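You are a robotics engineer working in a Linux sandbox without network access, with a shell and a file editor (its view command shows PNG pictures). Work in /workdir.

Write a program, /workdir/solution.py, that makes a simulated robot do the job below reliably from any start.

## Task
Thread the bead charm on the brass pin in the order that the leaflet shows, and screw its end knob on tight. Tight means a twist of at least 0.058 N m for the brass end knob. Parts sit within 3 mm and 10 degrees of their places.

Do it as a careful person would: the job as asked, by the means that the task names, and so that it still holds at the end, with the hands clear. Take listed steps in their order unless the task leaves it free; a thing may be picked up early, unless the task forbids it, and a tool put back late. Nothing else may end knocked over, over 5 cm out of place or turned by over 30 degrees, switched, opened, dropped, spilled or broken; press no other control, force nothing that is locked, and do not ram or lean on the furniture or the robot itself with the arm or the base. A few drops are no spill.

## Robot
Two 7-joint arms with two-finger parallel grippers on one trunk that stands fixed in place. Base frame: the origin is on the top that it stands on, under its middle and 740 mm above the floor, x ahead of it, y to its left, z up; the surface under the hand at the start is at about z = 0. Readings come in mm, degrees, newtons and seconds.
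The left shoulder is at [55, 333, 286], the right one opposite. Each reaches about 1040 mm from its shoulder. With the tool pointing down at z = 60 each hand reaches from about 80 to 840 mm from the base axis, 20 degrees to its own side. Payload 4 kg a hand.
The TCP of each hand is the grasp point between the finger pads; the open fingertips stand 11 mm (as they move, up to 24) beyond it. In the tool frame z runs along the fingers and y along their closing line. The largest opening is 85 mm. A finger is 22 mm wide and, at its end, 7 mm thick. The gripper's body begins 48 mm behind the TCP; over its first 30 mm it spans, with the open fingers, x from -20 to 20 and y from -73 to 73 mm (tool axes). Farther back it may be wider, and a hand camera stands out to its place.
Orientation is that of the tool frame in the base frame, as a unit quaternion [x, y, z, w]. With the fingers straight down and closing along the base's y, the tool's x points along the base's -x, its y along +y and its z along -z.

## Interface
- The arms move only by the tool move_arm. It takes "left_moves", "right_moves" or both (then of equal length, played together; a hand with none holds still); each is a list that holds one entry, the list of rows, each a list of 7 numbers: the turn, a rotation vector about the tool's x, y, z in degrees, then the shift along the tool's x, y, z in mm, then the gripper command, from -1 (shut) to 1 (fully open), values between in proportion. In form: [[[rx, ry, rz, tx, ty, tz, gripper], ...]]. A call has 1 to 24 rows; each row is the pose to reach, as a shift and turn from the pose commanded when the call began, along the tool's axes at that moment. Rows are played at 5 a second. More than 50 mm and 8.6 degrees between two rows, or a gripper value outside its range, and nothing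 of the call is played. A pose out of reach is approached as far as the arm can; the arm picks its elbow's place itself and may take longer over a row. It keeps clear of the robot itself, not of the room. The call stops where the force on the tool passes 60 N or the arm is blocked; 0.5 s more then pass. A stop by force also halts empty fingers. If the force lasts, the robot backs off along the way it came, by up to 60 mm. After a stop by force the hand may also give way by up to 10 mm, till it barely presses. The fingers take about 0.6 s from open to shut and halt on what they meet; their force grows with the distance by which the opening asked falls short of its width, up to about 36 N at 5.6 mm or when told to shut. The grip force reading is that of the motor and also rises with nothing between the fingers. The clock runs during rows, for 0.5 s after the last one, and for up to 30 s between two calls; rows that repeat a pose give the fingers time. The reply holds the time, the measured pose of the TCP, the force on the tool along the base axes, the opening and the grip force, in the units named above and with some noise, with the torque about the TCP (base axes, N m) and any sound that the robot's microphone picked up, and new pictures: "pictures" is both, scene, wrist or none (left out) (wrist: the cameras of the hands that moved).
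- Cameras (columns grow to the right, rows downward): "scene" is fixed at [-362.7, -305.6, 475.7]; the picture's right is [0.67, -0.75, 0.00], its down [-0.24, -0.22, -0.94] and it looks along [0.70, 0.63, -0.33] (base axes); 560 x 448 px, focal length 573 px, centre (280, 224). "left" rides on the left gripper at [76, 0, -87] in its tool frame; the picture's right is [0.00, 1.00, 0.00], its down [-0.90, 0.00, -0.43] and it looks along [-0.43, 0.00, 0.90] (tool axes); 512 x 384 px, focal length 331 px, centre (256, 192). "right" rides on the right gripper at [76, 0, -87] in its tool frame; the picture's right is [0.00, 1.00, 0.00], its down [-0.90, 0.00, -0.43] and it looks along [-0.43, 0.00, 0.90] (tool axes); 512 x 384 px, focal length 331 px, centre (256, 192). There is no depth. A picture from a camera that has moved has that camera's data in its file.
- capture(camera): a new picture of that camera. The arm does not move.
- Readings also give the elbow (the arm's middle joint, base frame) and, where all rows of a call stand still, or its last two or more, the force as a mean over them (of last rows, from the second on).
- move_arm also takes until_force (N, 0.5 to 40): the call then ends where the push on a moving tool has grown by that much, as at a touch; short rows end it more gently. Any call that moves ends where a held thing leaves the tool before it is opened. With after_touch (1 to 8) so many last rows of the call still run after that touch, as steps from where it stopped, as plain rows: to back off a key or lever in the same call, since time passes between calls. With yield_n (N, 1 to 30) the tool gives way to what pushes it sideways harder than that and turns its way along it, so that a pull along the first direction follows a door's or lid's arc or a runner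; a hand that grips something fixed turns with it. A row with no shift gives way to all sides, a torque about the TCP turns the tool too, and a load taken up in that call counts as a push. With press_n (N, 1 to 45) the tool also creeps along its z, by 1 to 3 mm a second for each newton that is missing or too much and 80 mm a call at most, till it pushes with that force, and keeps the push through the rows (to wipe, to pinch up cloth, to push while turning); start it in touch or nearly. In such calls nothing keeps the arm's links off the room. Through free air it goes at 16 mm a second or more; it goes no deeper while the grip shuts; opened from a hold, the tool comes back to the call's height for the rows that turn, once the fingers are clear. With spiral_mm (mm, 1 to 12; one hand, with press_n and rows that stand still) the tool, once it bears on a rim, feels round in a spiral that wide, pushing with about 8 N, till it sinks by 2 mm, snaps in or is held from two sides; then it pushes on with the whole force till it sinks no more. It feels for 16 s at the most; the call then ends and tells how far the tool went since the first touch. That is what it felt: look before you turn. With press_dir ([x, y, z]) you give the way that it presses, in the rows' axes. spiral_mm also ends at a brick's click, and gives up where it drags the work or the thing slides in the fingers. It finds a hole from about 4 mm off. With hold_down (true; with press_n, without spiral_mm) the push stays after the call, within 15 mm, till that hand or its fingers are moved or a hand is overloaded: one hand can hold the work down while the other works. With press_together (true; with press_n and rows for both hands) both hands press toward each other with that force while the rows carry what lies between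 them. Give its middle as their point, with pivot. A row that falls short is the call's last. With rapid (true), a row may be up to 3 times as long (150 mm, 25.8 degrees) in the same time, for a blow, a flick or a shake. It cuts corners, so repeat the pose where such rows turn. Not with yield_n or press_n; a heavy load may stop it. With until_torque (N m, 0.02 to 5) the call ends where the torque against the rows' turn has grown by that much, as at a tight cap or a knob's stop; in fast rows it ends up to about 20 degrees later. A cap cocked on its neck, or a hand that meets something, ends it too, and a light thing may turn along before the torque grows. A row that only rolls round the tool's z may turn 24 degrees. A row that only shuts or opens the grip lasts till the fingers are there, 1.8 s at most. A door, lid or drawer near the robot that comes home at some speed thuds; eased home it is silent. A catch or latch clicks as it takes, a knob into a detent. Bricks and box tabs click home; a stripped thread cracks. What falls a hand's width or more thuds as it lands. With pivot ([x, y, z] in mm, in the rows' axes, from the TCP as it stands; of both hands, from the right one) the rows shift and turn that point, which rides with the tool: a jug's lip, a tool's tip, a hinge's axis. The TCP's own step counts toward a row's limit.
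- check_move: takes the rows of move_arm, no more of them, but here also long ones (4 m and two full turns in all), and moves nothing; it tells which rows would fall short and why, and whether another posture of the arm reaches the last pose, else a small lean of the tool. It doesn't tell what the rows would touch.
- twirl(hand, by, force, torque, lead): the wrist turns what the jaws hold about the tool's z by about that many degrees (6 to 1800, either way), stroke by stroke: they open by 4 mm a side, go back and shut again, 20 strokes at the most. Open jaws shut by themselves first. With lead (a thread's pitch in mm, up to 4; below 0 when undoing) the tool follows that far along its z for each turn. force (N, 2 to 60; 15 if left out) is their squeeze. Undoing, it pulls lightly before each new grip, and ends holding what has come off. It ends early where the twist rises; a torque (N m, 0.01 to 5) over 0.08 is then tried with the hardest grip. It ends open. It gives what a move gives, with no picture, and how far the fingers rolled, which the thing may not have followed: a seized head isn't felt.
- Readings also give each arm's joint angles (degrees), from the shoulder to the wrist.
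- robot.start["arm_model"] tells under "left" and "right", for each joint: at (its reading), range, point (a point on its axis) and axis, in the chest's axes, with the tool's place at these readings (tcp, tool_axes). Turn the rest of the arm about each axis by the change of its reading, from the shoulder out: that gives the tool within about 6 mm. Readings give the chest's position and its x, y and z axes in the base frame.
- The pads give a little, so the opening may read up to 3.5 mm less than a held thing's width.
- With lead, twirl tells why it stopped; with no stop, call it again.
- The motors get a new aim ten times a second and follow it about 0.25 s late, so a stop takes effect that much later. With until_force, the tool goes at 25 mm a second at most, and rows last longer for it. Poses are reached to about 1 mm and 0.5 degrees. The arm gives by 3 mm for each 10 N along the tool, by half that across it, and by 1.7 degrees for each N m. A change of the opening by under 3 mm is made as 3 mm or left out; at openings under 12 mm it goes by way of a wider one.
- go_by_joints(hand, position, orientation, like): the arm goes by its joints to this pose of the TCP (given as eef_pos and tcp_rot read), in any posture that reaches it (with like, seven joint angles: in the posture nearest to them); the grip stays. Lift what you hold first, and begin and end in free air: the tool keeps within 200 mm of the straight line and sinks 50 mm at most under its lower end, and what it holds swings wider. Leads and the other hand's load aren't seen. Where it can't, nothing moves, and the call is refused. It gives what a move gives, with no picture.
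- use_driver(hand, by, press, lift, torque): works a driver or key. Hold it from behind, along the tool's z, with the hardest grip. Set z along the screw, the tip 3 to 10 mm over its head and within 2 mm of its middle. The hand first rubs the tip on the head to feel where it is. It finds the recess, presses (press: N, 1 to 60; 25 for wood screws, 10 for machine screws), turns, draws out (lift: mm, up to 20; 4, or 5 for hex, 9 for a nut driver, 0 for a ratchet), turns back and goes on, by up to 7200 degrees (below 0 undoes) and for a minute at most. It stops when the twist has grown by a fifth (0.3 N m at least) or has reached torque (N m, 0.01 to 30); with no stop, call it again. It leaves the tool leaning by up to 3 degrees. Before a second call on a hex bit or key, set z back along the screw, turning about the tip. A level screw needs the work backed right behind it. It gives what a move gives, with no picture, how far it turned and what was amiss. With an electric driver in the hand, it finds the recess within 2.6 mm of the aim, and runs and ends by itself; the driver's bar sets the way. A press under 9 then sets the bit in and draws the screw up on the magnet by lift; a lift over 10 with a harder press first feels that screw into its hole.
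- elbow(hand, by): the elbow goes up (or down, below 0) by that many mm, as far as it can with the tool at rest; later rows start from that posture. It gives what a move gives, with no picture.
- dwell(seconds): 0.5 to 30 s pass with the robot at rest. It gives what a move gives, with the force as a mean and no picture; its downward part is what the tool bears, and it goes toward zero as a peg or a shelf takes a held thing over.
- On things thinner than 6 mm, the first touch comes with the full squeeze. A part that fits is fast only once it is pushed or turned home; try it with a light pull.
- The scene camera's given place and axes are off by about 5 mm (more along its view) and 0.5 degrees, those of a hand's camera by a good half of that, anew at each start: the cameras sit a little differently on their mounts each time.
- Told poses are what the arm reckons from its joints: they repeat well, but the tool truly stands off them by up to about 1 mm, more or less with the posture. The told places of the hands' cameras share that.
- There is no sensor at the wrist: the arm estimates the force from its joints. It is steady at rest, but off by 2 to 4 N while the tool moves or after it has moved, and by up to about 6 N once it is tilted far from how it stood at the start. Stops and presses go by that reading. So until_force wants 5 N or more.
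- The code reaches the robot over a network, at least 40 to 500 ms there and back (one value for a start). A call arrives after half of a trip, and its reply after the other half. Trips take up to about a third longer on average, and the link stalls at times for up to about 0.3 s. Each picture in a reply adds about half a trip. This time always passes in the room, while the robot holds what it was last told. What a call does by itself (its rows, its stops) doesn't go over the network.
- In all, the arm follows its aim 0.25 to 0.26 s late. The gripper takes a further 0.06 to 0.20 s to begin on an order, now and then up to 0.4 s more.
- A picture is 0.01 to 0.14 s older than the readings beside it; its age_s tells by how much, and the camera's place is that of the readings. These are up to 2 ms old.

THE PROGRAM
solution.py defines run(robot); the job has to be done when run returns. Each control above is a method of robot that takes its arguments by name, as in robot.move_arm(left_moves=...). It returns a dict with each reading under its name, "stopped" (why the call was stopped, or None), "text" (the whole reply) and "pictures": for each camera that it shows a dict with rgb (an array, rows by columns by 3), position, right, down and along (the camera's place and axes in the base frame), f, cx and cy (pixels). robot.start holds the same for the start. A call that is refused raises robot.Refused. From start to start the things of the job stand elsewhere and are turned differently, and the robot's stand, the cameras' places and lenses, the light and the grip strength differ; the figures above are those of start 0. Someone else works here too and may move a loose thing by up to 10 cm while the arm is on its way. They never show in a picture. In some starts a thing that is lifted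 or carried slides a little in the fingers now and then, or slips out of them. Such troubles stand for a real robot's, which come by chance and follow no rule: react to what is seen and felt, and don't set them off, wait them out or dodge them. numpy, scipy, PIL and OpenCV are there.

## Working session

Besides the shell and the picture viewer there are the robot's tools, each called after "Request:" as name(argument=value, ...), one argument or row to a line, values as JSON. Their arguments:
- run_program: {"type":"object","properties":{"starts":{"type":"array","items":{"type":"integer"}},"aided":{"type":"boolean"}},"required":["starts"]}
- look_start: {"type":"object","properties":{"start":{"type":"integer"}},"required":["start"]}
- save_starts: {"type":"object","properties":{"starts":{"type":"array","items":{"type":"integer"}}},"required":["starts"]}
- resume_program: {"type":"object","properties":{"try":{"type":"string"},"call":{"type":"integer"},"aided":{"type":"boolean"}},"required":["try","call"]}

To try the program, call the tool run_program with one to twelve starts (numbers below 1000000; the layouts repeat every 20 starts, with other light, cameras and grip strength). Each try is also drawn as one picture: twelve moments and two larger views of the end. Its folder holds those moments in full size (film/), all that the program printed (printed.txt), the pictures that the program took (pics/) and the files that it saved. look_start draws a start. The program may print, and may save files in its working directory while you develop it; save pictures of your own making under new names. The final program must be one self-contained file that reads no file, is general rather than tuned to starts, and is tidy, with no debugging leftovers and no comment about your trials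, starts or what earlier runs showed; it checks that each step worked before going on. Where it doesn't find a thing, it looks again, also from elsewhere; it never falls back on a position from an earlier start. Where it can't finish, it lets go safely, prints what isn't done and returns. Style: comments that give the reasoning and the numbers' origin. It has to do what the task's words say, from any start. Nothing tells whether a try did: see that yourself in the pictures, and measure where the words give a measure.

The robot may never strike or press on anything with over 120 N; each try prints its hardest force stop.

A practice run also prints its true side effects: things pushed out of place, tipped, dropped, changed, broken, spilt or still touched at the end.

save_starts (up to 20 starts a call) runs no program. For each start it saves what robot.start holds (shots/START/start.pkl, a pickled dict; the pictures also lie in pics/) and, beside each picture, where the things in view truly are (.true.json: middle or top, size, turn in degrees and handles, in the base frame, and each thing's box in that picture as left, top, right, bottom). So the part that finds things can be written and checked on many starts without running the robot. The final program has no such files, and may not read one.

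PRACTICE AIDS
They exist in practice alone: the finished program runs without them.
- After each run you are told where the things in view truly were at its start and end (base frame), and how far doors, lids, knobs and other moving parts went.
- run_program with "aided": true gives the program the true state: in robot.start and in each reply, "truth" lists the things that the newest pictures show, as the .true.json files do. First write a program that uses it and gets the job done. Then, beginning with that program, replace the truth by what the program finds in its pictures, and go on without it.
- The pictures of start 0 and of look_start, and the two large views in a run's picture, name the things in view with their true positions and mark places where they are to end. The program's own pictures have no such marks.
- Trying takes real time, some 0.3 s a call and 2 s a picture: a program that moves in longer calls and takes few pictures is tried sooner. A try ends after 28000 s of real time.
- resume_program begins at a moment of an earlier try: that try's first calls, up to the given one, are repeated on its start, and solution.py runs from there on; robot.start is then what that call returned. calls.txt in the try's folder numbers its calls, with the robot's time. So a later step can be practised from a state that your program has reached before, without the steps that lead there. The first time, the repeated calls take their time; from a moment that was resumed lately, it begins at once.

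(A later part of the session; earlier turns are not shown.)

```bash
        gaps = [[-depth_in(board, xy) for xy in spots] for board in self.boards]
        gaps += [np.linalg.norm(spots - p.centre[:2], axis=1) - 12 for name, p in self.parts.items() if name != skip]
        gaps += [np.linalg.norm(spots - self.pin, axis=1) - 70, self.leaflet_x(spots[:, 1], 0) - 25 - spots[:, 0],
                 from_base - 240, 600 - from_base, spots[:, 0] - 130]
        return spots[np.min(gaps, axis=0).argmax()]


''')
open('src/c_bench.py','w').write(s)
EOF
cat > src/e_plan.py <<'EOF'
# ----------------------------------------------------------------------------- choosing a grasp

# The left hand threads with its camera on the wall's side, so that the right hand can watch
# from the other side, between the fingers. From there it also has half a turn for the knob.
THREAD_YAW = 270.0
LOOK_GAP = 28.0         # a held part's centre over the tip, so that it does not hide the tip
PIN_IN_HAND = 58.0      # how far the pin may stand out over a held bead, short of the palm
HOVER = 45.0            # the last look at a part is from this far over the grasp

# offset: the part's centre in the tool frame. upright: the hand's tilt at which its bore is
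# vertical. ready: it can go on the pin as it is held, else it is to be set down elsewhere.
Grasp = namedtuple("Grasp", "pose opening offset upright ready")


def holding_at(point, offset, yaw, tilt):
    """The poses at which a part that is held at this offset has its centre at this point."""
    yaw, tilt = np.broadcast_arrays(yaw, tilt)
    tcp = point - (orientation(yaw, tilt) @ offset[..., None])[..., 0]
    return np.concatenate([tcp, yaw[..., None], tilt[..., None]], -1)


def raised(poses, z=TRAVEL):
    poses = np.array(poses, float)
    poses[..., 2] = np.maximum(poses[..., 2], z)
    return poses


def way(bench, start, goal):
    """Waypoints from start to goal: straight up, across, straight down. The hand turns only
    within 130 mm of the pin, where its camera swings clear of the wall and the robot."""
    start, goal = np.broadcast_arrays(start, goal)
    inner = raised([start, goal])
    out = inner[..., :2] - bench.pin
    inner[..., :2] -= out * (1 - 130 / np.maximum(np.linalg.norm(out, axis=-1, keepdims=True), 130))
    return np.stack([start, raised(start), *inner, raised(goal), goal], -2)


def within_wrist(arm, point, yaws):
    """Of the yaws that are whole turns apart, those that the wrist's last joint allows here."""
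    x, y = point[:2] - arm.points[0, :2]
    azimuth = np.degrees(np.arctan2(y, x))
    return azimuth + (yaws - azimuth) % 360 - (360 if arm.name == "right" else 0)


def first_open(arm, ways, joints):
    """The first of these ways that the arm can follow from this posture."""
    for k in range(0, len(ways), 80):
        good = arm.can_follow(ways[k:k + 80], joints)
        if good.any():
            return k + int(good.argmax())
    return None


def choose_grasp(bench, arm, part, start, joints, ready, failed):
    """The best grasp of a part for an arm at this pose and posture, or None.
    failed lists the poses that did not work on it."""
    kind, axis = part.kind, part.axis
    yaws = within_wrist(arm, part.centre, np.degrees(np.arctan2(axis[1], axis[0])) + np.arange(0, 360, 10))
    yaw, tilt = lattice(yaws, np.arange(-50.0, 41, 5)).reshape(-1, 2).T
    level = orientation(yaw, 0)
    upright = tilt - np.degrees(np.arctan2(level[..., 0] @ axis, axis[2]))
    upright = (upright + 180) % 360 - 180 if kind is KNOB else (upright + 90) % 180 - 90
    skew = np.abs(level[..., 1] @ axis)

    # The pads' lowest corner stays 1.7 mm over the support. The more the hand leans, the
    # nearer to that corner the part has to lie: inset from the pad's side, bite from its end.
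    room_below = rest_height(kind, axis) - 1.7
    sin, cos = np.sin(np.radians(np.abs(tilt))), np.cos(np.radians(tilt))
    inset = np.maximum(room_below / (sin + cos), 11 - 0.4 * np.abs(tilt))
    bite = (room_below - inset * sin) / cos
    offset = np.c_[np.sign(tilt) * (11 - inset), 0 * bite, FINGERTIP - bite]
    poses = holding_at(part.centre, offset, yaw, tilt)
    opening = 2 * (kind.radius if axis[2] == 1 else max(kind.radius, kind.height / 2)) + 9

    room = bench.hand_room(poses, opening, kind.name)
    cost = np.abs(tilt) / 10 + 0.7 * np.maximum(7 - room, 0) + np.abs(yaw - start[3]) / 250
    for pose in failed:
        cost += 5 * (np.abs((yaw - pose[3] + 90) % 180 - 90) < 25) * (np.abs(tilt - pose[4]) < 15)
    if not ready:
        cost += np.abs(upright - np.clip(upright, -45, 35)) / 3 + 40 * skew
        fits = room > 0.5
    elif kind is KNOB:      # the wrist can only twirl it about the tool's own axis
        fits = (room > 0.5) & (tilt == 0) & (axis[2] == 1)
    else:                   # a bore that leans by over 50 degrees is not seen well enough
        fits = (room > 0.5) & (upright >= -5) & (upright <= 36) & (skew < 0.03) & (axis[2] > 0.64)
    order = [k for k in np.argsort(cost) if fits[k]][:400]
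    if not order:
        return None

    ways = way(bench, start, poses[order])
    if ready:
        low = np.append(bench.pin, max(PIN_TOP - PIN_IN_HAND, bench.stack + kind.height / 2))
        at_pin = holding_at(low, offset[order], THREAD_YAW, upright[order])
        ways = np.concatenate([ways, way(bench, poses[order], at_pin)], 1)
        if kind is KNOB:
            ways = np.concatenate([ways, at_pin[:, None] - [0, 0, 0, 180, 0]], 1)
    k = first_open(arm, ways, joints)
    if k is None:
        return None
    k = order[k]
    return Grasp(poses[k], opening, offset[k], upright[k], ready)


def choose_release(bench, arm, part, grasp):
    """The pose at which to set a held part down on a free spot, as upright as may be."""
    spot = np.append(bench.free_spot(part.kind.name), 0)
    yaws = within_wrist(arm, spot, np.arange(0.0, 360, 10))
    best = np.clip(grasp.upright, -50, 40)
    yaw, tilt = lattice(yaws, best - np.sign(best) * np.arange(0, 21, 5)).reshape(-1, 2).T
    # The part hangs 1 mm over the bench, or as much more as the pads' lower corner needs.
    lean, angle = np.radians(tilt - grasp.upright), np.radians(tilt)
    hang = [rest_height(part.kind, np.array([np.sin(a), 0, np.cos(a)])) + 1 for a in lean]
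    corner = ((11 - np.sign(tilt) * grasp.offset[0]) * np.abs(np.sin(angle))
              + (FINGERTIP - grasp.offset[2]) * np.cos(angle) + 1.5)
    poses = holding_at(spot + np.maximum(hang, corner)[:, None] * UP, grasp.offset, yaw, tilt)
    room = bench.hand_room(poses, grasp.opening, part.kind.name)
    cost = np.abs(tilt - best) + np.maximum(10 - room, 0) + np.abs(yaw - arm.pose[3]) / 100
    poses = poses[[k for k in np.argsort(cost) if room[k] > 0.5]]
    k = first_open(arm, way(bench, arm.pose, poses), arm.joints)
    return None if k is None else poses[k]


EOF
cat > src/f_job.py <<'EOF'
# ----------------------------------------------------------------------------- the job

PITCH = 0.7             # the knob's thread (M4); it takes about six turns
STROKE = 176.0          # the turn of one stroke, within what the wrist's last joint allows
# The twists that end the running down and the tightening. The task asks for 0.058 N m, and
# the pads hold the knob up to about 0.12 N m.
SNUG, TIGHT = 0.07, 0.09

# Postures to start a search for joint angles from: the elbow near the middle, then to each side.
LEFT_POSTURES = [(30, 10, 5, 110, 0, 60, -30), (65, 18, 45, 110, -12, 60, -15), (0, 14, -30, 110, 8, 60, -45)]
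RIGHT_POSTURES = [(-40, 15, 0, 100, 0, 65, 0), (-75, 22, -40, 100, 15, 65, 0), (-5, 22, 40, 100, -15, 65, 0)]
LEFT_ALOFT = np.array([0.0, -30, 0, 60, 0, 60, 0])      # leaning back, to make room for the right arm
RIGHT_WATCHING = (10, 57, -12, 125, 80, -65, 5)         # the hand nearly level, its camera on top

# Looks from above: x and y from the pin, yaw, tilt. At a tilt of -25 the camera looks straight
# down. The first three cover the job's place; the others are for a part that has strayed.
LOOKS = [(35, 0, 270, -25), (35, 0, 180, -25), (35, 0, 90, -25), (60, -170, 90, -25), (-40, -150, 180, 0),
         (20, 60, 180, 5), (110, -60, 180, -40), (40, 110, 270, -25)]
LOOK_HEIGHT = 330.0


class Job:
    def __init__(self, robot):
        self.robot = robot
        self.left, self.right = Arm(self, "left"), Arm(self, "right")
        self.bench = Bench({"left": self.left, "right": self.right})
        self.order, self.done = None, []    # the kinds to put on the pin; those that are on it
        self.held = None                    # arm, part and grasp while a part is in a hand
        self.right_at = None                # "park", "watch", or None when it is elsewhere
        self.tip = None                     # the pin's tip as last seen

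    def call(self, name, **arguments):
        try:
            reply = getattr(self.robot, name)(**arguments)
        except self.robot.Refused as refusal:
            raise Retry(f"{name} was refused: {refusal}") from None
        trace(self, name, arguments, reply)  #DEBUG
        if "left_eef_pos" in reply:
            self.left.read(reply)
            self.right.read(reply)
        return reply

    # ------------------------------------------------------------------------- getting about

    def travel(self, arm, goal, **options):
        arm.go(*way(self.bench, arm.pose, np.array(goal, float))[1:], **options)

    def homes(self, arm):
        """Poses and postures from which an arm may start out for a part."""
        x, y = self.bench.pin
        pose = np.array([x + 20, y - 20, 310, 180, 0] if arm is self.left else [340, y - 260, 330, -135, 0], float)
        return [(pose, arm.posture(pose, like)) for like in (LEFT_POSTURES if arm is self.left else RIGHT_POSTURES)]

    def change_posture(self, arm, joints, yaw):
        """A swing by the joints may sag by 50 mm, so it starts well over the pin."""
        if self.bench.pin is not None and arm.tcp[2] < 280:
            arm.go(*way(self.bench, arm.pose, arm.pose)[1:3])
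        arm.go(raised(arm.pose, 290))
        arm.swing(joints, yaw)

    def place_right(self, place):
        """The right hand parks out of the left one's way, or watches the pin from 190 mm."""
        if self.right_at == place:
            return
        x, y = (320, 180) if self.bench.pin is None else self.bench.pin
        park = np.array([380, y - 440, 330, -78, -45], float)
        watch = holding_at(np.array([x + 10, y - 190, 240.0]), np.array([76, 0, -87.0]), -78.0, -80.0)
        last, self.right_at = self.right_at, None
        if last is None:
            self.change_posture(self.right, self.right.posture(park, RIGHT_WATCHING), park[3])
        # It goes out and in by a point from which it passes over whatever stands on the bench.
        self.right.go(*[watch + [20, -70, 70, 0, 0]] * (place == "watch" or last == "watch"),
                      watch if place == "watch" else park)
        self.right_at = place

    def left_to_work(self):
        """The right hand parked, and the left one down from aloft if it has been there."""
        self.place_right("park")
        if self.left.tcp[2] > 500:
            pose, joints = self.homes(self.left)[0]
            self.left.swing(joints, pose[3])

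    # ------------------------------------------------------------------------- looking

    def look_from(self, look):
        """A view from above by the left hand, or None where it cannot get there."""
        pose = np.array([*(self.bench.pin + look[:2]), LOOK_HEIGHT, *look[2:]])
        if self.bench.leaflet is not None:
            if not self.left.can_follow(way(self.bench, self.left.pose, pose)[None], self.left.joints)[0]:
                return None
        self.travel(self.left, pose, opening=85)
        return self.left.view()

    def survey(self):
        """Find the pin, the room round it and the parts, and read the leaflet."""
        bench, left = self.bench, self.left
        for arm in (left, self.right):
            shift = camera_shift(View(self.robot.start["pictures"][arm.name], arm))
            shift = camera_shift(arm.view()) if shift is None else shift
            arm.camera_shift = np.zeros(3) if shift is None else shift
        self.place_right("park")
        first = np.array([340, 230, LOOK_HEIGHT, 180, -25.0])
        self.change_posture(left, left.posture(first, LEFT_POSTURES[0]), first[3])
        for dx, dy in ((0, 0), (-90, 0), (90, 0), (0, -200)):
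            left.go(first + [dx, dy, 0, 0, 0])
            bench.pin = find_holder([left.view()])
            if bench.pin is not None:
                break
        else:
            raise GiveUp("the pin's holder is not to be seen")

        views = [self.look_from(look) for look in LOOKS[:3]]
        for look in LOOKS[3:] + [None]:
            wall, leaflet = find_wall(views, bench.pin), find_leaflet(views, bench.pin)
            if wall and leaflet:
                break
            if look is None:
                raise GiveUp("the wall or the leaflet is not to be seen")
            views.append(self.look_from(look))
        bench.wall, bench.leaflet = wall, leaflet

        # Map once as told, to learn how the camera is turned, and then again with that known.
        for last in (False, True):
            holder = find_holder(views)
            bench.pin = bench.pin if holder is None else holder
            bench.set_boards(find_boards(views))
            sightings = [find_parts(view, bench) for view in views]
            if not last:
                left.camera_turn = camera_turn(views, sightings)
                for view in views:
                    view.turn(left.camera_turn)
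        bench.leaflet = find_leaflet(views, bench.pin) or leaflet
        for part in sorted((p for seen in sightings for p in seen.values()), key=lambda p: p.score):
            bench.parts[part.kind.name] = part
        self.tip = np.append(bench.pin, PIN_TOP)
        note("survey", bench.pin, bench.wall, bench.leaflet, np.degrees(left.camera_turn), len(bench.boards), len(bench.foreign), bench.parts.values())  #DEBUG

        # The order counts once two views agree on it; closer looks follow if need be.
        readings = [read_leaflet(view, bench) for view in views]
        foot = bench.leaflet[0] - bench.pin[0]
        for dy in (50, -40, 110, -120, None):
            agreed = [order for order in readings if order and readings.count(order) > 1]
            if agreed:
                self.order = [*max(agreed, key=agreed.count), KNOB]
                return
            view = dy is not None and self.look_from((foot - 110, dy, 180, -40))
            readings += [read_leaflet(view, bench)] if view else []
        raise GiveUp("the leaflet cannot be read")

    def take_note(self, view, wanted=None):
        """Enter the loose parts that a view shows clearly, and the wanted one even if faintly."""
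        for name, part in find_parts(view, self.bench).items():
            known = self.bench.parts.get(name)
            if part.kind not in self.done and (part.score > CLEAR or part.kind is wanted):
                if known is None or np.linalg.norm(known.centre - part.centre) > 7:
                    self.bench.parts[name] = part

    def search(self, kind, ruled_out):
        """Look for a part from one place after another; a faint likeness is the last resort."""
        self.left_to_work()
        faint = []
        for view in filter(None, map(self.look_from, LOOKS)):
            self.take_note(view, kind)
            part = self.bench.parts.pop(kind.name, None)
            if part and all(np.linalg.norm(part.centre - spot) > 10 for spot in ruled_out):
                faint.append(part)
                if part.score > CLEAR:
                    break
        if not faint:
            raise Retry("it is not to be seen")
        self.bench.parts[kind.name] = max(faint, key=lambda p: p.score)

    def look_closely(self, arm, part):
        """The part's exact place and lie, from just over it; None if it is not there."""
        view = arm.view()
        seen = judged(view, lie_of(view, fit(view, part.kind, part.centre, part.axis[None], 7, bore=True)))
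        note("close", [seen], mismatch(colour_of(view, seen), part.kind.colour))  #DEBUG
        del self.bench.parts[part.kind.name]
        self.take_note(view)
        if seen.score < FAINT + 0.08:
            return None
        height = self.bench.support(part.centre) + rest_height(part.kind, seen.axis)
        seen = self.bench.parts[part.kind.name] = seen._replace(centre=view.level(seen.centre, height))
        return seen

    # ------------------------------------------------------------------------- picking up

    def prepare(self, part, failed):
        """Choose arm and grasp, and bring the arms into the postures for it. Best is a grasp
        by the left hand that is fit for the pin; else either hand has to move the part first."""
        bench = self.bench
        if self.right_at is None and self.left.tcp[2] > 500:
            grasp = choose_grasp(bench, self.right, part, self.right.pose, self.right.joints, False, failed)
            if grasp:
                return self.right, grasp
        self.left_to_work()
        for arm, ready in ((self.left, True), (self.left, False), (self.right, False)):
            starts = [(arm.pose, arm.joints)]
            if arm is self.right:
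                self.change_posture(self.left, LEFT_ALOFT, 180.0)
                starts = []
            for k, (pose, joints) in enumerate(starts + self.homes(arm)):
                grasp = choose_grasp(bench, arm, part, pose, joints, ready, failed)
                if grasp and k >= len(starts):
                    self.right_at = self.right_at if arm is self.left else None
                    self.change_posture(arm, joints, pose[3])
                    grasp = choose_grasp(bench, arm, part, arm.pose, arm.joints, ready, failed)
                if grasp:
                    return arm, grasp
        raise Retry("neither hand can get at it")

    def pick(self, kind, failed, ruled_out):
        """Take a part from the bench. It is looked at from just over it, since it may have
        been moved, and the grasp is chosen anew until what is seen agrees with the plan."""
        bench, best = self.bench, None
        for _ in range(6):
            if kind.name not in bench.parts:
                self.search(kind, ruled_out)
            part = bench.parts[kind.name]
            arm, grasp = self.prepare(part, failed)
            note("grasp", arm.name, grasp)  #DEBUG
            self.travel(arm, grasp.pose + [0, 0, HOVER, 0, 0], opening=grasp.opening)
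            seen = self.look_closely(arm, part)
            if seen is None:
                ruled_out += [part.centre] * (part.score < CLEAR)
                best = None
                continue
            # Of several looks at a part that has not moved, the best one tells its lie.
            if best and np.linalg.norm(best.centre - seen.centre) < 4 and best.score > seen.score - 0.03:
                seen = bench.parts[kind.name] = seen._replace(axis=best.axis, score=best.score)
            best = seen
            pose = grasp.pose + np.append(seen.centre - part.centre, [0, 0])
            if seen.axis @ part.axis > 0.997 and bench.hand_room(pose[None], grasp.opening, kind.name)[0] > 0:
                break
        else:
            raise Retry("it does not stay in view")

        failed.append(pose)
        arm.go(pose + [0, 0, 30, 0, 0])
        arm.move(pose, step=5, until_force=10)
        if arm.tcp[2] > pose[2] + 2.5:
            raise Retry("the fingers met something on the way down")
        arm.move(pose, opening=0, wait=3)
        del bench.parts[kind.name]
        self.held = arm, seen, grasp._replace(pose=pose)
        self.check_hold()
        self.carry(pose + [0, 0, HOVER, 0, 0], step=20)
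        failed.pop()

    def has_hold(self):
        """The pads give, so the opening reads up to 3.5 mm under the width of what they hold."""
        arm, part, _ = self.held
        return 2 * part.kind.radius - 4.5 < arm.width < max(2 * part.kind.radius, part.kind.height) + 3.5

    def check_hold(self):
        if not self.has_hold():
            raise Retry(f"it is not in the fingers, which are {self.held[0].width} mm apart")

    def carry(self, *poses, **options):
        self.held[0].go(*poses, **options)
        self.check_hold()

    def set_down(self):
        """Put the held part on a free spot, or else back where it was."""
        arm, part, grasp = self.held
        if arm is self.left:
            self.place_right("park")
        pose = choose_release(self.bench, arm, part, grasp)
        pose = grasp.pose + [0, 0, 1, 0, 0] if pose is None else pose
        note("release", pose)  #DEBUG
        self.carry(*way(self.bench, arm.pose, pose + [0, 0, 20, 0, 0])[1:])
        arm.move(pose, step=4, until_force=7)
        centre = arm.tcp + arm.frame @ grasp.offset
        arm.move(arm.pose, opening=grasp.opening + 4, wait=3)
        self.held = None
        arm.go(arm.pose + [0, 0, HOVER, 0, 0], step=20)
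        centre[2] = self.bench.support(centre) + part.kind.height / 2
        self.bench.parts[part.kind.name] = Part(part.kind, centre, UP, CLEAR)

    # ------------------------------------------------------------------------- at the pin

    def aim(self):
        """Hold the part just over the pin and see both with both cameras. Returns the pose
        that puts its underside on the tip; the cameras' own errors drop out of that."""
        left, (_, part, grasp) = self.left, self.held
        over = holding_at(self.tip + LOOK_GAP * UP, grasp.offset, THREAD_YAW, grasp.upright)
        for rise in (0, 5, 10):
            self.carry(over + [0, 0, rise, 0, 0])
            self.place_right("watch")
            own, side = left.view(), self.right.view()
            guess = left.tcp + left.frame @ grasp.offset
            parts = [fit(view, part.kind, guess, UP[None], 7) for view in (own, side)]
            tips = [find_tip(view, self.tip) for view in (own, side)]
            note("aim", guess, parts, tips)  #DEBUG
            if any(tip is None for tip in tips) or min(p.score for p in parts) < 0.35:
                continue
            centre, tip = meet(own, parts[0].centre, side, parts[1].centre), meet(own, tips[0], side, tips[1])
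            # Both cameras see the offset along the closing line, so they have to agree on that.
            along = [(p.centre - t)[0] for p, t in zip(parts, tips)]
            note("met", centre, tip, along, left.frame.T @ (centre - left.tcp), grasp.offset)  #DEBUG
            if abs(along[0] - along[1]) < 1.5 and abs(tip[2] - PIN_TOP) < 5:
                self.tip = tip
                self.held = left, part, grasp._replace(offset=left.frame.T @ (centre - left.tcp))
                shift = tip + part.kind.height / 2 * UP - centre
                return np.array([*(left.tcp + shift), THREAD_YAW, grasp.upright])
        raise Retry("it cannot be lined up with the pin")

    def feed(self, depth, enough):
        """Lower the held part over the pin's tip by depth, or till it meets something. If that
        is short of enough it sits on the tip: lift it and aim again."""
        left, (_, part, grasp) = self.left, self.held
        over = holding_at(self.tip + LOOK_GAP * UP, grasp.offset, THREAD_YAW, grasp.upright)
        self.carry(*way(self.bench, left.pose, over)[1:])
        for _ in range(3):
            touch = self.aim()
            # The arm lands within about 1 mm; a second try at the same pose halves that.
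            for _ in range(3):
                self.carry(touch + [0, 0, 4, 0, 0], step=10)
                if np.linalg.norm(left.tcp[:2] - touch[:2]) < 0.4:
                    break
            left.move(touch - [0, 0, depth, 0, 0], step=2, until_force=6)
            note("fed", touch, left.pose, touch[2] - left.tcp[2])  #DEBUG
            self.check_hold()
            if touch[2] - left.tcp[2] >= enough:
                return touch
        self.carry(touch + [0, 0, 20, 0, 0])
        raise Retry("it does not go over the pin's tip")

    def thread(self):
        """Put the held bead over the pin, take it as far down as the hand can, and let go."""
        left, kind = self.left, self.held[1].kind
        touch = self.feed(12, 7)
        low = max(PIN_TOP - PIN_IN_HAND, self.bench.stack + kind.height / 2 + 3)
        depth = PIN_TOP + kind.height / 2 - low
        left.move(touch - [0, 0, depth, 0, 0], step=5, until_force=7)
        self.let_go()

    def screw(self):
        """Set the held knob on the pin's thread and turn it down till it is tight."""
        left = self.left
        # The tip goes about 2.7 mm into the knob before the threads meet.
        self.feed(6, 1.5)
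        start, turned = left.pose, 0.0
        start[3:] = THREAD_YAW, 0
        self.held = None
        for torque, most in ((SNUG, 8 * 360), (TIGHT, 9 * 360)):
            while True:
                reply = self.call("twirl", hand="left", by=STROKE, force=30, torque=torque, lead=PITCH)
                turned += reply["fingers rolled"]
                left.yaw -= reply["fingers rolled"]
                # Each stroke starts from the same pose, lower by the thread's lead; left to
                # itself the wrist would run into its stop and swing the elbow into the wall.
                left.go(start - [0, 0, PITCH * min(turned / 360, 6.5), 0, 0], opening=26)
                if reply["stopped"] or turned > most:
                    break
            if "twist" not in (reply["stopped"] or ""):
                raise Retry(f"it does not tighten: {reply['stopped']}")
        self.let_go()

    def let_go(self):
        """Open the left hand and take it straight up."""
        self.left.move(self.left.pose, opening=36, wait=3)
        self.held = None
        self.left.go(raised(self.left.pose))

    def is_on_pin(self, kind):
        """Whether the side view shows this part in its place on the pin."""
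        self.place_right("watch")
        view = self.right.view()
        z = CHARM_TOP - KNOB.height / 2 if kind is KNOB else self.bench.stack + kind.height / 2
        place = np.array([*self.tip[:2], z + self.tip[2] - PIN_TOP])
        seen = fit(view, kind, place, UP[None], 5)
        note("on pin", place, [seen], colour_of(view, seen), mismatch(colour_of(view, seen), kind.colour))  #DEBUG
        return seen.score > 0.4

    # ------------------------------------------------------------------------- the whole

    def recover(self):
        """After a failed attempt: hands empty and up, so that the next one starts clean."""
        if self.held and self.has_hold():
            self.held[0].go(raised(self.held[0].pose))
            self.set_down()
        self.held = None
        for arm in (self.left, self.right):
            if arm.tcp[2] < TRAVEL - 5 and not (arm is self.right and self.right_at):
                arm.move(arm.pose, opening=max(arm.width, 30), wait=2)
                arm.go(raised(arm.pose))

    def mount(self, kind):
        """Get one part onto the pin, in as many attempts as is reasonable."""
        failed, ruled_out = [], []
        for _ in range(10):
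            at_pin = False
            try:
                self.recover()
                self.pick(kind, failed, ruled_out)
                if not self.held[2].ready:
                    self.set_down()
                    continue
                at_pin = True
                self.screw() if kind is KNOB else self.thread()
            except Retry as trouble:
                print(f"{kind.name}: {trouble}")
                # A bead that left the fingers over the pin may well have gone down it.
                if kind is KNOB or not at_pin or self.has_hold():
                    continue
                self.let_go()
            if self.is_on_pin(kind):
                return
        raise GiveUp(f"the {kind.name} could not be put on")

    def work(self):
        self.survey()
        print("The leaflet shows:", ", ".join(kind.name for kind in self.order))
        for kind in self.order:
            self.mount(kind)
            self.done.append(kind)
            self.bench.stack += kind.height
            print(f"The {kind.name} is on.")


def run(robot):
    job = Job(robot)
    try:
        job.work()
    except (GiveUp, Retry) as trouble:
        undone = [kind.name for kind in job.order if kind not in job.done] if job.order else ["everything"]
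        print(f"Stopped: {trouble}. Not done: {', '.join(undone)}.")
    try:
        job.recover()
        job.place_right("park")
    except Retry as trouble:
        print(f"The hands could not be cleared: {trouble}.")
    dump()  #DEBUG
EOF
python3 - <<'EOF'
s=open('/workdir/src/c_bench.py').read()
old=s[s.index("    def add_board("):s.index("    def leaflet_x")]
s=s.replace(old,'''    def set_boards(self, rectangles):
        """A bead board is 104 by 160 mm, with six pegs at 52 mm from each other."""
        self.boards, self.foreign, self.pegs = [], [], np.zeros((0, 2))
        for middle, sides, turn in rectangles:
            if sides[0] > sides[1]:
                sides, turn = sides[::-1], turn + 90
            if np.abs(np.subtract(sides, (104, 160))).max() < 14:
                self.boards.append(cv2.boxPoints((middle, (104, 160), turn)))
                for size in ((52, 104), (52, 0)):
                    self.pegs = np.r_[self.pegs, cv2.boxPoints((middle, size, turn))]
            else:
                self.boards.append(cv2.boxPoints((middle, sides, turn)))
                if abs(middle[1] - self.pin[1]) > 250:
                    self.foreign.append(self.boards[-1])

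''')
open('/workdir/src/c_bench.py','w').write(s)
EOF
cat > debug.py <<'EOF'


import pickle as _pickle, time as _time
np.set_printoptions(precision=2, suppress=True, linewidth=250)
_LOG = []; _LAST = {}
def _fmt(a):
    if isinstance(a, Part): return f"<{a.kind.name.split()[0]} {np.round(a.centre,1)} {'' if a.axis[2]==1 else np.round(a.axis,2)} s={a.score:.2f}>"
    if isinstance(a, Grasp): return f"<{np.round(a.pose,1)} off {np.round(a.offset,1)} up {a.upright:.0f} {a.ready}>"
    if isinstance(a, (float, np.floating)): return f"{a:.2f}"
    if isinstance(a, np.ndarray): return str(np.round(a, 2))
    if isinstance(a, (list, tuple, type({}.values()))): return '[' + ' '.join(_fmt(x) for x in a) + ']'
    return str(a)
def note(*a):
    print(f"  [{_LAST.get('clock',0):.0f}]", *map(_fmt, a)); _LOG.append(('note', a[0], ' '.join(map(_fmt, a))))
    if a[0] in ('close', 'met', 'on pin') and 'truth' in _LAST and 'kind' in _LAST:
        print('      truth', [(t['centre'], t.get('tilt')) for t in _LAST['truth'] if t['name'].endswith(_LAST['kind'])])
    for x in a:
        if isinstance(x, list) and x and isinstance(x[0], Part): _LAST['kind'] = x[0].kind.name
def trace(job, name, arguments, reply):
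    for k in ('clock', 'truth'):
        if k in reply: _LAST[k] = reply[k]
    odd = [l for l in reply['text'].split('\n') if l.startswith(('heard', 'stopped', 'the ', 'hardest', 'fingers rolled')) or 'short' in l]
    if odd: print(f"  [{reply.get('clock',0):.0f}] {name}:", ' | '.join(o[:150] for o in odd), reply.get('left_eef_pos'), reply.get('left_width'))
    if name == 'go_by_joints': print('   swing', np.round(arguments['like']), reply[arguments['hand'] + '_joint angles'], reply['clock'])
    if name == 'capture':
        arm = job.bench.arms[arguments['camera']]; p = dict(reply['pictures'][arm.name]); p['rgb'] = cv2.imencode('.png', p['rgb'])[1]
        _LOG.append(('view', arm.name, p, dict(tcp=arm.tcp, frame=arm.frame, width=arm.width, camera_shift=arm.camera_shift, camera_turn=arm.camera_turn, joints=arm.joints), reply.get('truth'), _LAST.get('clock')))
def dump():
    _pickle.dump(_LOG, open('log.pkl', 'wb')); print('cpu', _time.process_time())
EOF
cat > build.py <<'EOF'
import glob,sys
s=''.join(open(f).read().rstrip('\n')+'\n\n\n' for f in sorted(glob.glob('/workdir/src/[a-z]_*.py'))).rstrip('\n')+'\n'
if 'final' in sys.argv: s=''.join(l for l in s.splitlines(True) if '#DEBUG' not in l)
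else:
    s+=open('/workdir/debug.py').read()
    for f in sys.argv[1:]: s+=open(f).read()
open('/workdir/solution.py','w').write(s);compile(s,'s','exec');print(len(s.splitlines()),'lines')
EOF
sed -i "s/^from truth import truth/exec(open('\/workdir\/debug.py').read())\nfrom truth import truth/" lib.py
cat > ptest.py <<'EOF'
from lib import *
def setup(i):
    r=O();r.start=pickle.load(open(f'shots/{i}/start.pkl','rb'));job=Job(r);b=job.bench;T=truth(i)
    b.pin=np.array([t for t in T if t['name']=='brass bead pin'][0]['centre'][:2]);b.wall=b.pin[1]+259
    lf=[t for t in T if t['name']=='leaflet'];b.leaflet=(lf[0]['centre'][0]-93 if lf else b.pin[0]+195,0)
    b.set_boards([(tuple(t['centre'][:2]),(104,160),t['yaw']) for t in T if t['name']=='bead board']+[((b.pin[0]+20,b.pin[1]-372),(230,160),0)])
    for t in T:
        k=kind_of(t['name'])
        if k:
            a=UP if t.get('tilt',0) not in range(20,160) else np.array([.6,.13,.79]);b.parts[k.name]=Part(k,np.array(t['centre']),unit(a),1)
    return job
def setq(a,q,yaw):
    a.joints=np.array(q,float);t,f,_,_=a.forward(a.joints[None]);a.tcp,a.frame,a.yaw=t[0],f[0],yaw
def fake(job):
    def call(name,**k):
        if name=='go_by_joints':
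            a=job.bench.arms[k['hand']];setq(a,k['like'],a.yaw);job.log.append('S'+k['hand'][0]);return {'stopped':None}
        if name=='move_arm':
            a=job.left if 'left_moves' in k else job.right;p0,F=a.tcp.copy(),a.frame.copy();y=a.yaw
            for r in k[a.name+'_moves'][0]:
                a.tcp=p0+F@np.array(r[3:6]);a.frame=F@Rotation.from_rotvec(r[:3],degrees=True).as_matrix();P=a.pose
                q,pts,sh=a.solve(a.joints[None],P[None]);a.joints=q[0]
                if sh[0]>3 or (a.joints<a.limits[:,0]).any() or (a.joints>a.limits[:,1]).any(): job.log.append(f'!{a.name}{np.round(P)}{np.round(a.joints)}')
            return {'stopped':None}
    job.call=call;job.log=[]
if __name__=='__main__':
  for i in map(int,sys.argv[1:]):
    t0=time.time();job=setup(i);b=job.bench;fake(job);L=job.left;L.view=lambda:1
    pin=b.pin;b.pin=None;job.place_right('park');b.pin=pin
    first=np.array([340,230,330,180,-25.]);L.swing(L.posture(first,LEFT_POSTURES[0]),180)
    job.log=[''.join(str(job.look_from(l) or 0) for l in LOOKS[:3])]
    for kind in BEADS[:7]+[KNOB]:
        job.log.append('| '+kind.name[:3])
        if kind.name not in b.parts:continue
        for n in range(3):
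            part=b.parts[kind.name]
            try:arm,g=job.prepare(part,[])
            except Retry:job.log.append('XXXXX '+str(part.centre));break
            job.log.append(f"{arm.name[0]}{g.pose[4]:.0f}/r{min(9,b.hand_room(g.pose[None],g.opening,kind.name)[0]):.0f}"+('' if g.ready else '*'))
            job.travel(arm,g.pose);job.held=arm,part,g;arm.width=2*kind.radius;del b.parts[kind.name]
            if g.ready:
                job.travel(L,holding_at(np.append(b.pin,190),g.offset,270,g.upright));job.place_right('watch');L.go(raised(L.pose));break
            job.set_down()
        b.stack+=kind.height
    job.left_to_work();job.log.append(''.join(str(job.look_from(l) or 0) for l in LOOKS))
    print(i,' '.join(job.log)[:420],f'{time.time()-t0:.0f}s',flush=True)
EOF
python3 build.py; (python3 ptest.py 0 1 2 3 4 5 6 7 8 9 | grep -v release > /tmp/p1.txt &) ; timeout 560 python3 ptest.py 10 11 12 13 14 15 16 17 18 19 | grep -v release; cat /tmp/p1.txt
```

```text
1298 lines
10 000 | tur Sl l5/r8 | chi l-5/r1 | aga l0/r9 | wal l0/r9 | jad l25/r8 | amb l0/r9 | obs l0/r9 | end l35/r4* l0/r9 10011111 9s
11 000 | tur Sl l0/r9 | chi Sl XXXXX [371. 428.  10.] | aga Sl l0/r9 | wal l0/r9 | jad l25/r9 | amb l0/r9 | obs l-5/r9 | end l0/r9 10001100 5s
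12 000 | tur Sl l0/r8 | chi l0/r9 | aga l0/r9 | wal l0/r9 | jad l0/r9 | amb l0/r7 | obs l0/r9 | end l30/r6* l0/r9 10011111 8s
13 110 | tur l10/r9 | chi l0/r9 | aga l0/r9 | wal l-15/r5* l0/r9 | jad l-5/r5 | amb l0/r9 | obs l0/r7 | end l0/r9 11001111 11s
14 000 | tur Sl l0/r9 | chi l40/r1* l0/r9 | aga l0/r9 | wal l0/r8 | jad l30/r6* l0/r9 | amb l0/r9 | obs l35/r5 | end l0/r8 10001111 10s
15 000 | tur Sl l0/r7 | chi l25/r9 | aga l20/r9 | wal l0/r9 | jad l0/r9 | amb l0/r9 | obs l15/r5 | end l0/r9 10001111 8s
16 110 | tur Sl l0/r9 | chi l0/r9 | aga l0/r9 | wal l25/r7* l0/r9 | jad Sl l10/r9 | amb l0/r9 | obs l0/r9 | end l0/r7 10001111 10s
17 110 | tur l20/r9 | chi l0/r9 | aga l0/r9 | wal l0/r9 | jad Sl l30/r5 | amb l0/r9 | obs l5/r9 | end l10/r9* l0/r9 10001111 6s
18 000 | tur Sl l25/r9 | chi l25/r7 | aga l0/r7 | wal l0/r9 | jad l0/r8 | amb l0/r9 | obs l25/r8 | end l-10/r9* l0/r9 10001111 6s
19 000 | tur Sl l0/r9 | chi l0/r9 | aga l0/r9 | wal l20/r9 | jad l0/r9 | amb l10/r7 | obs l25/r7 | end l10/r6* l0/r9 10001100 10s
```

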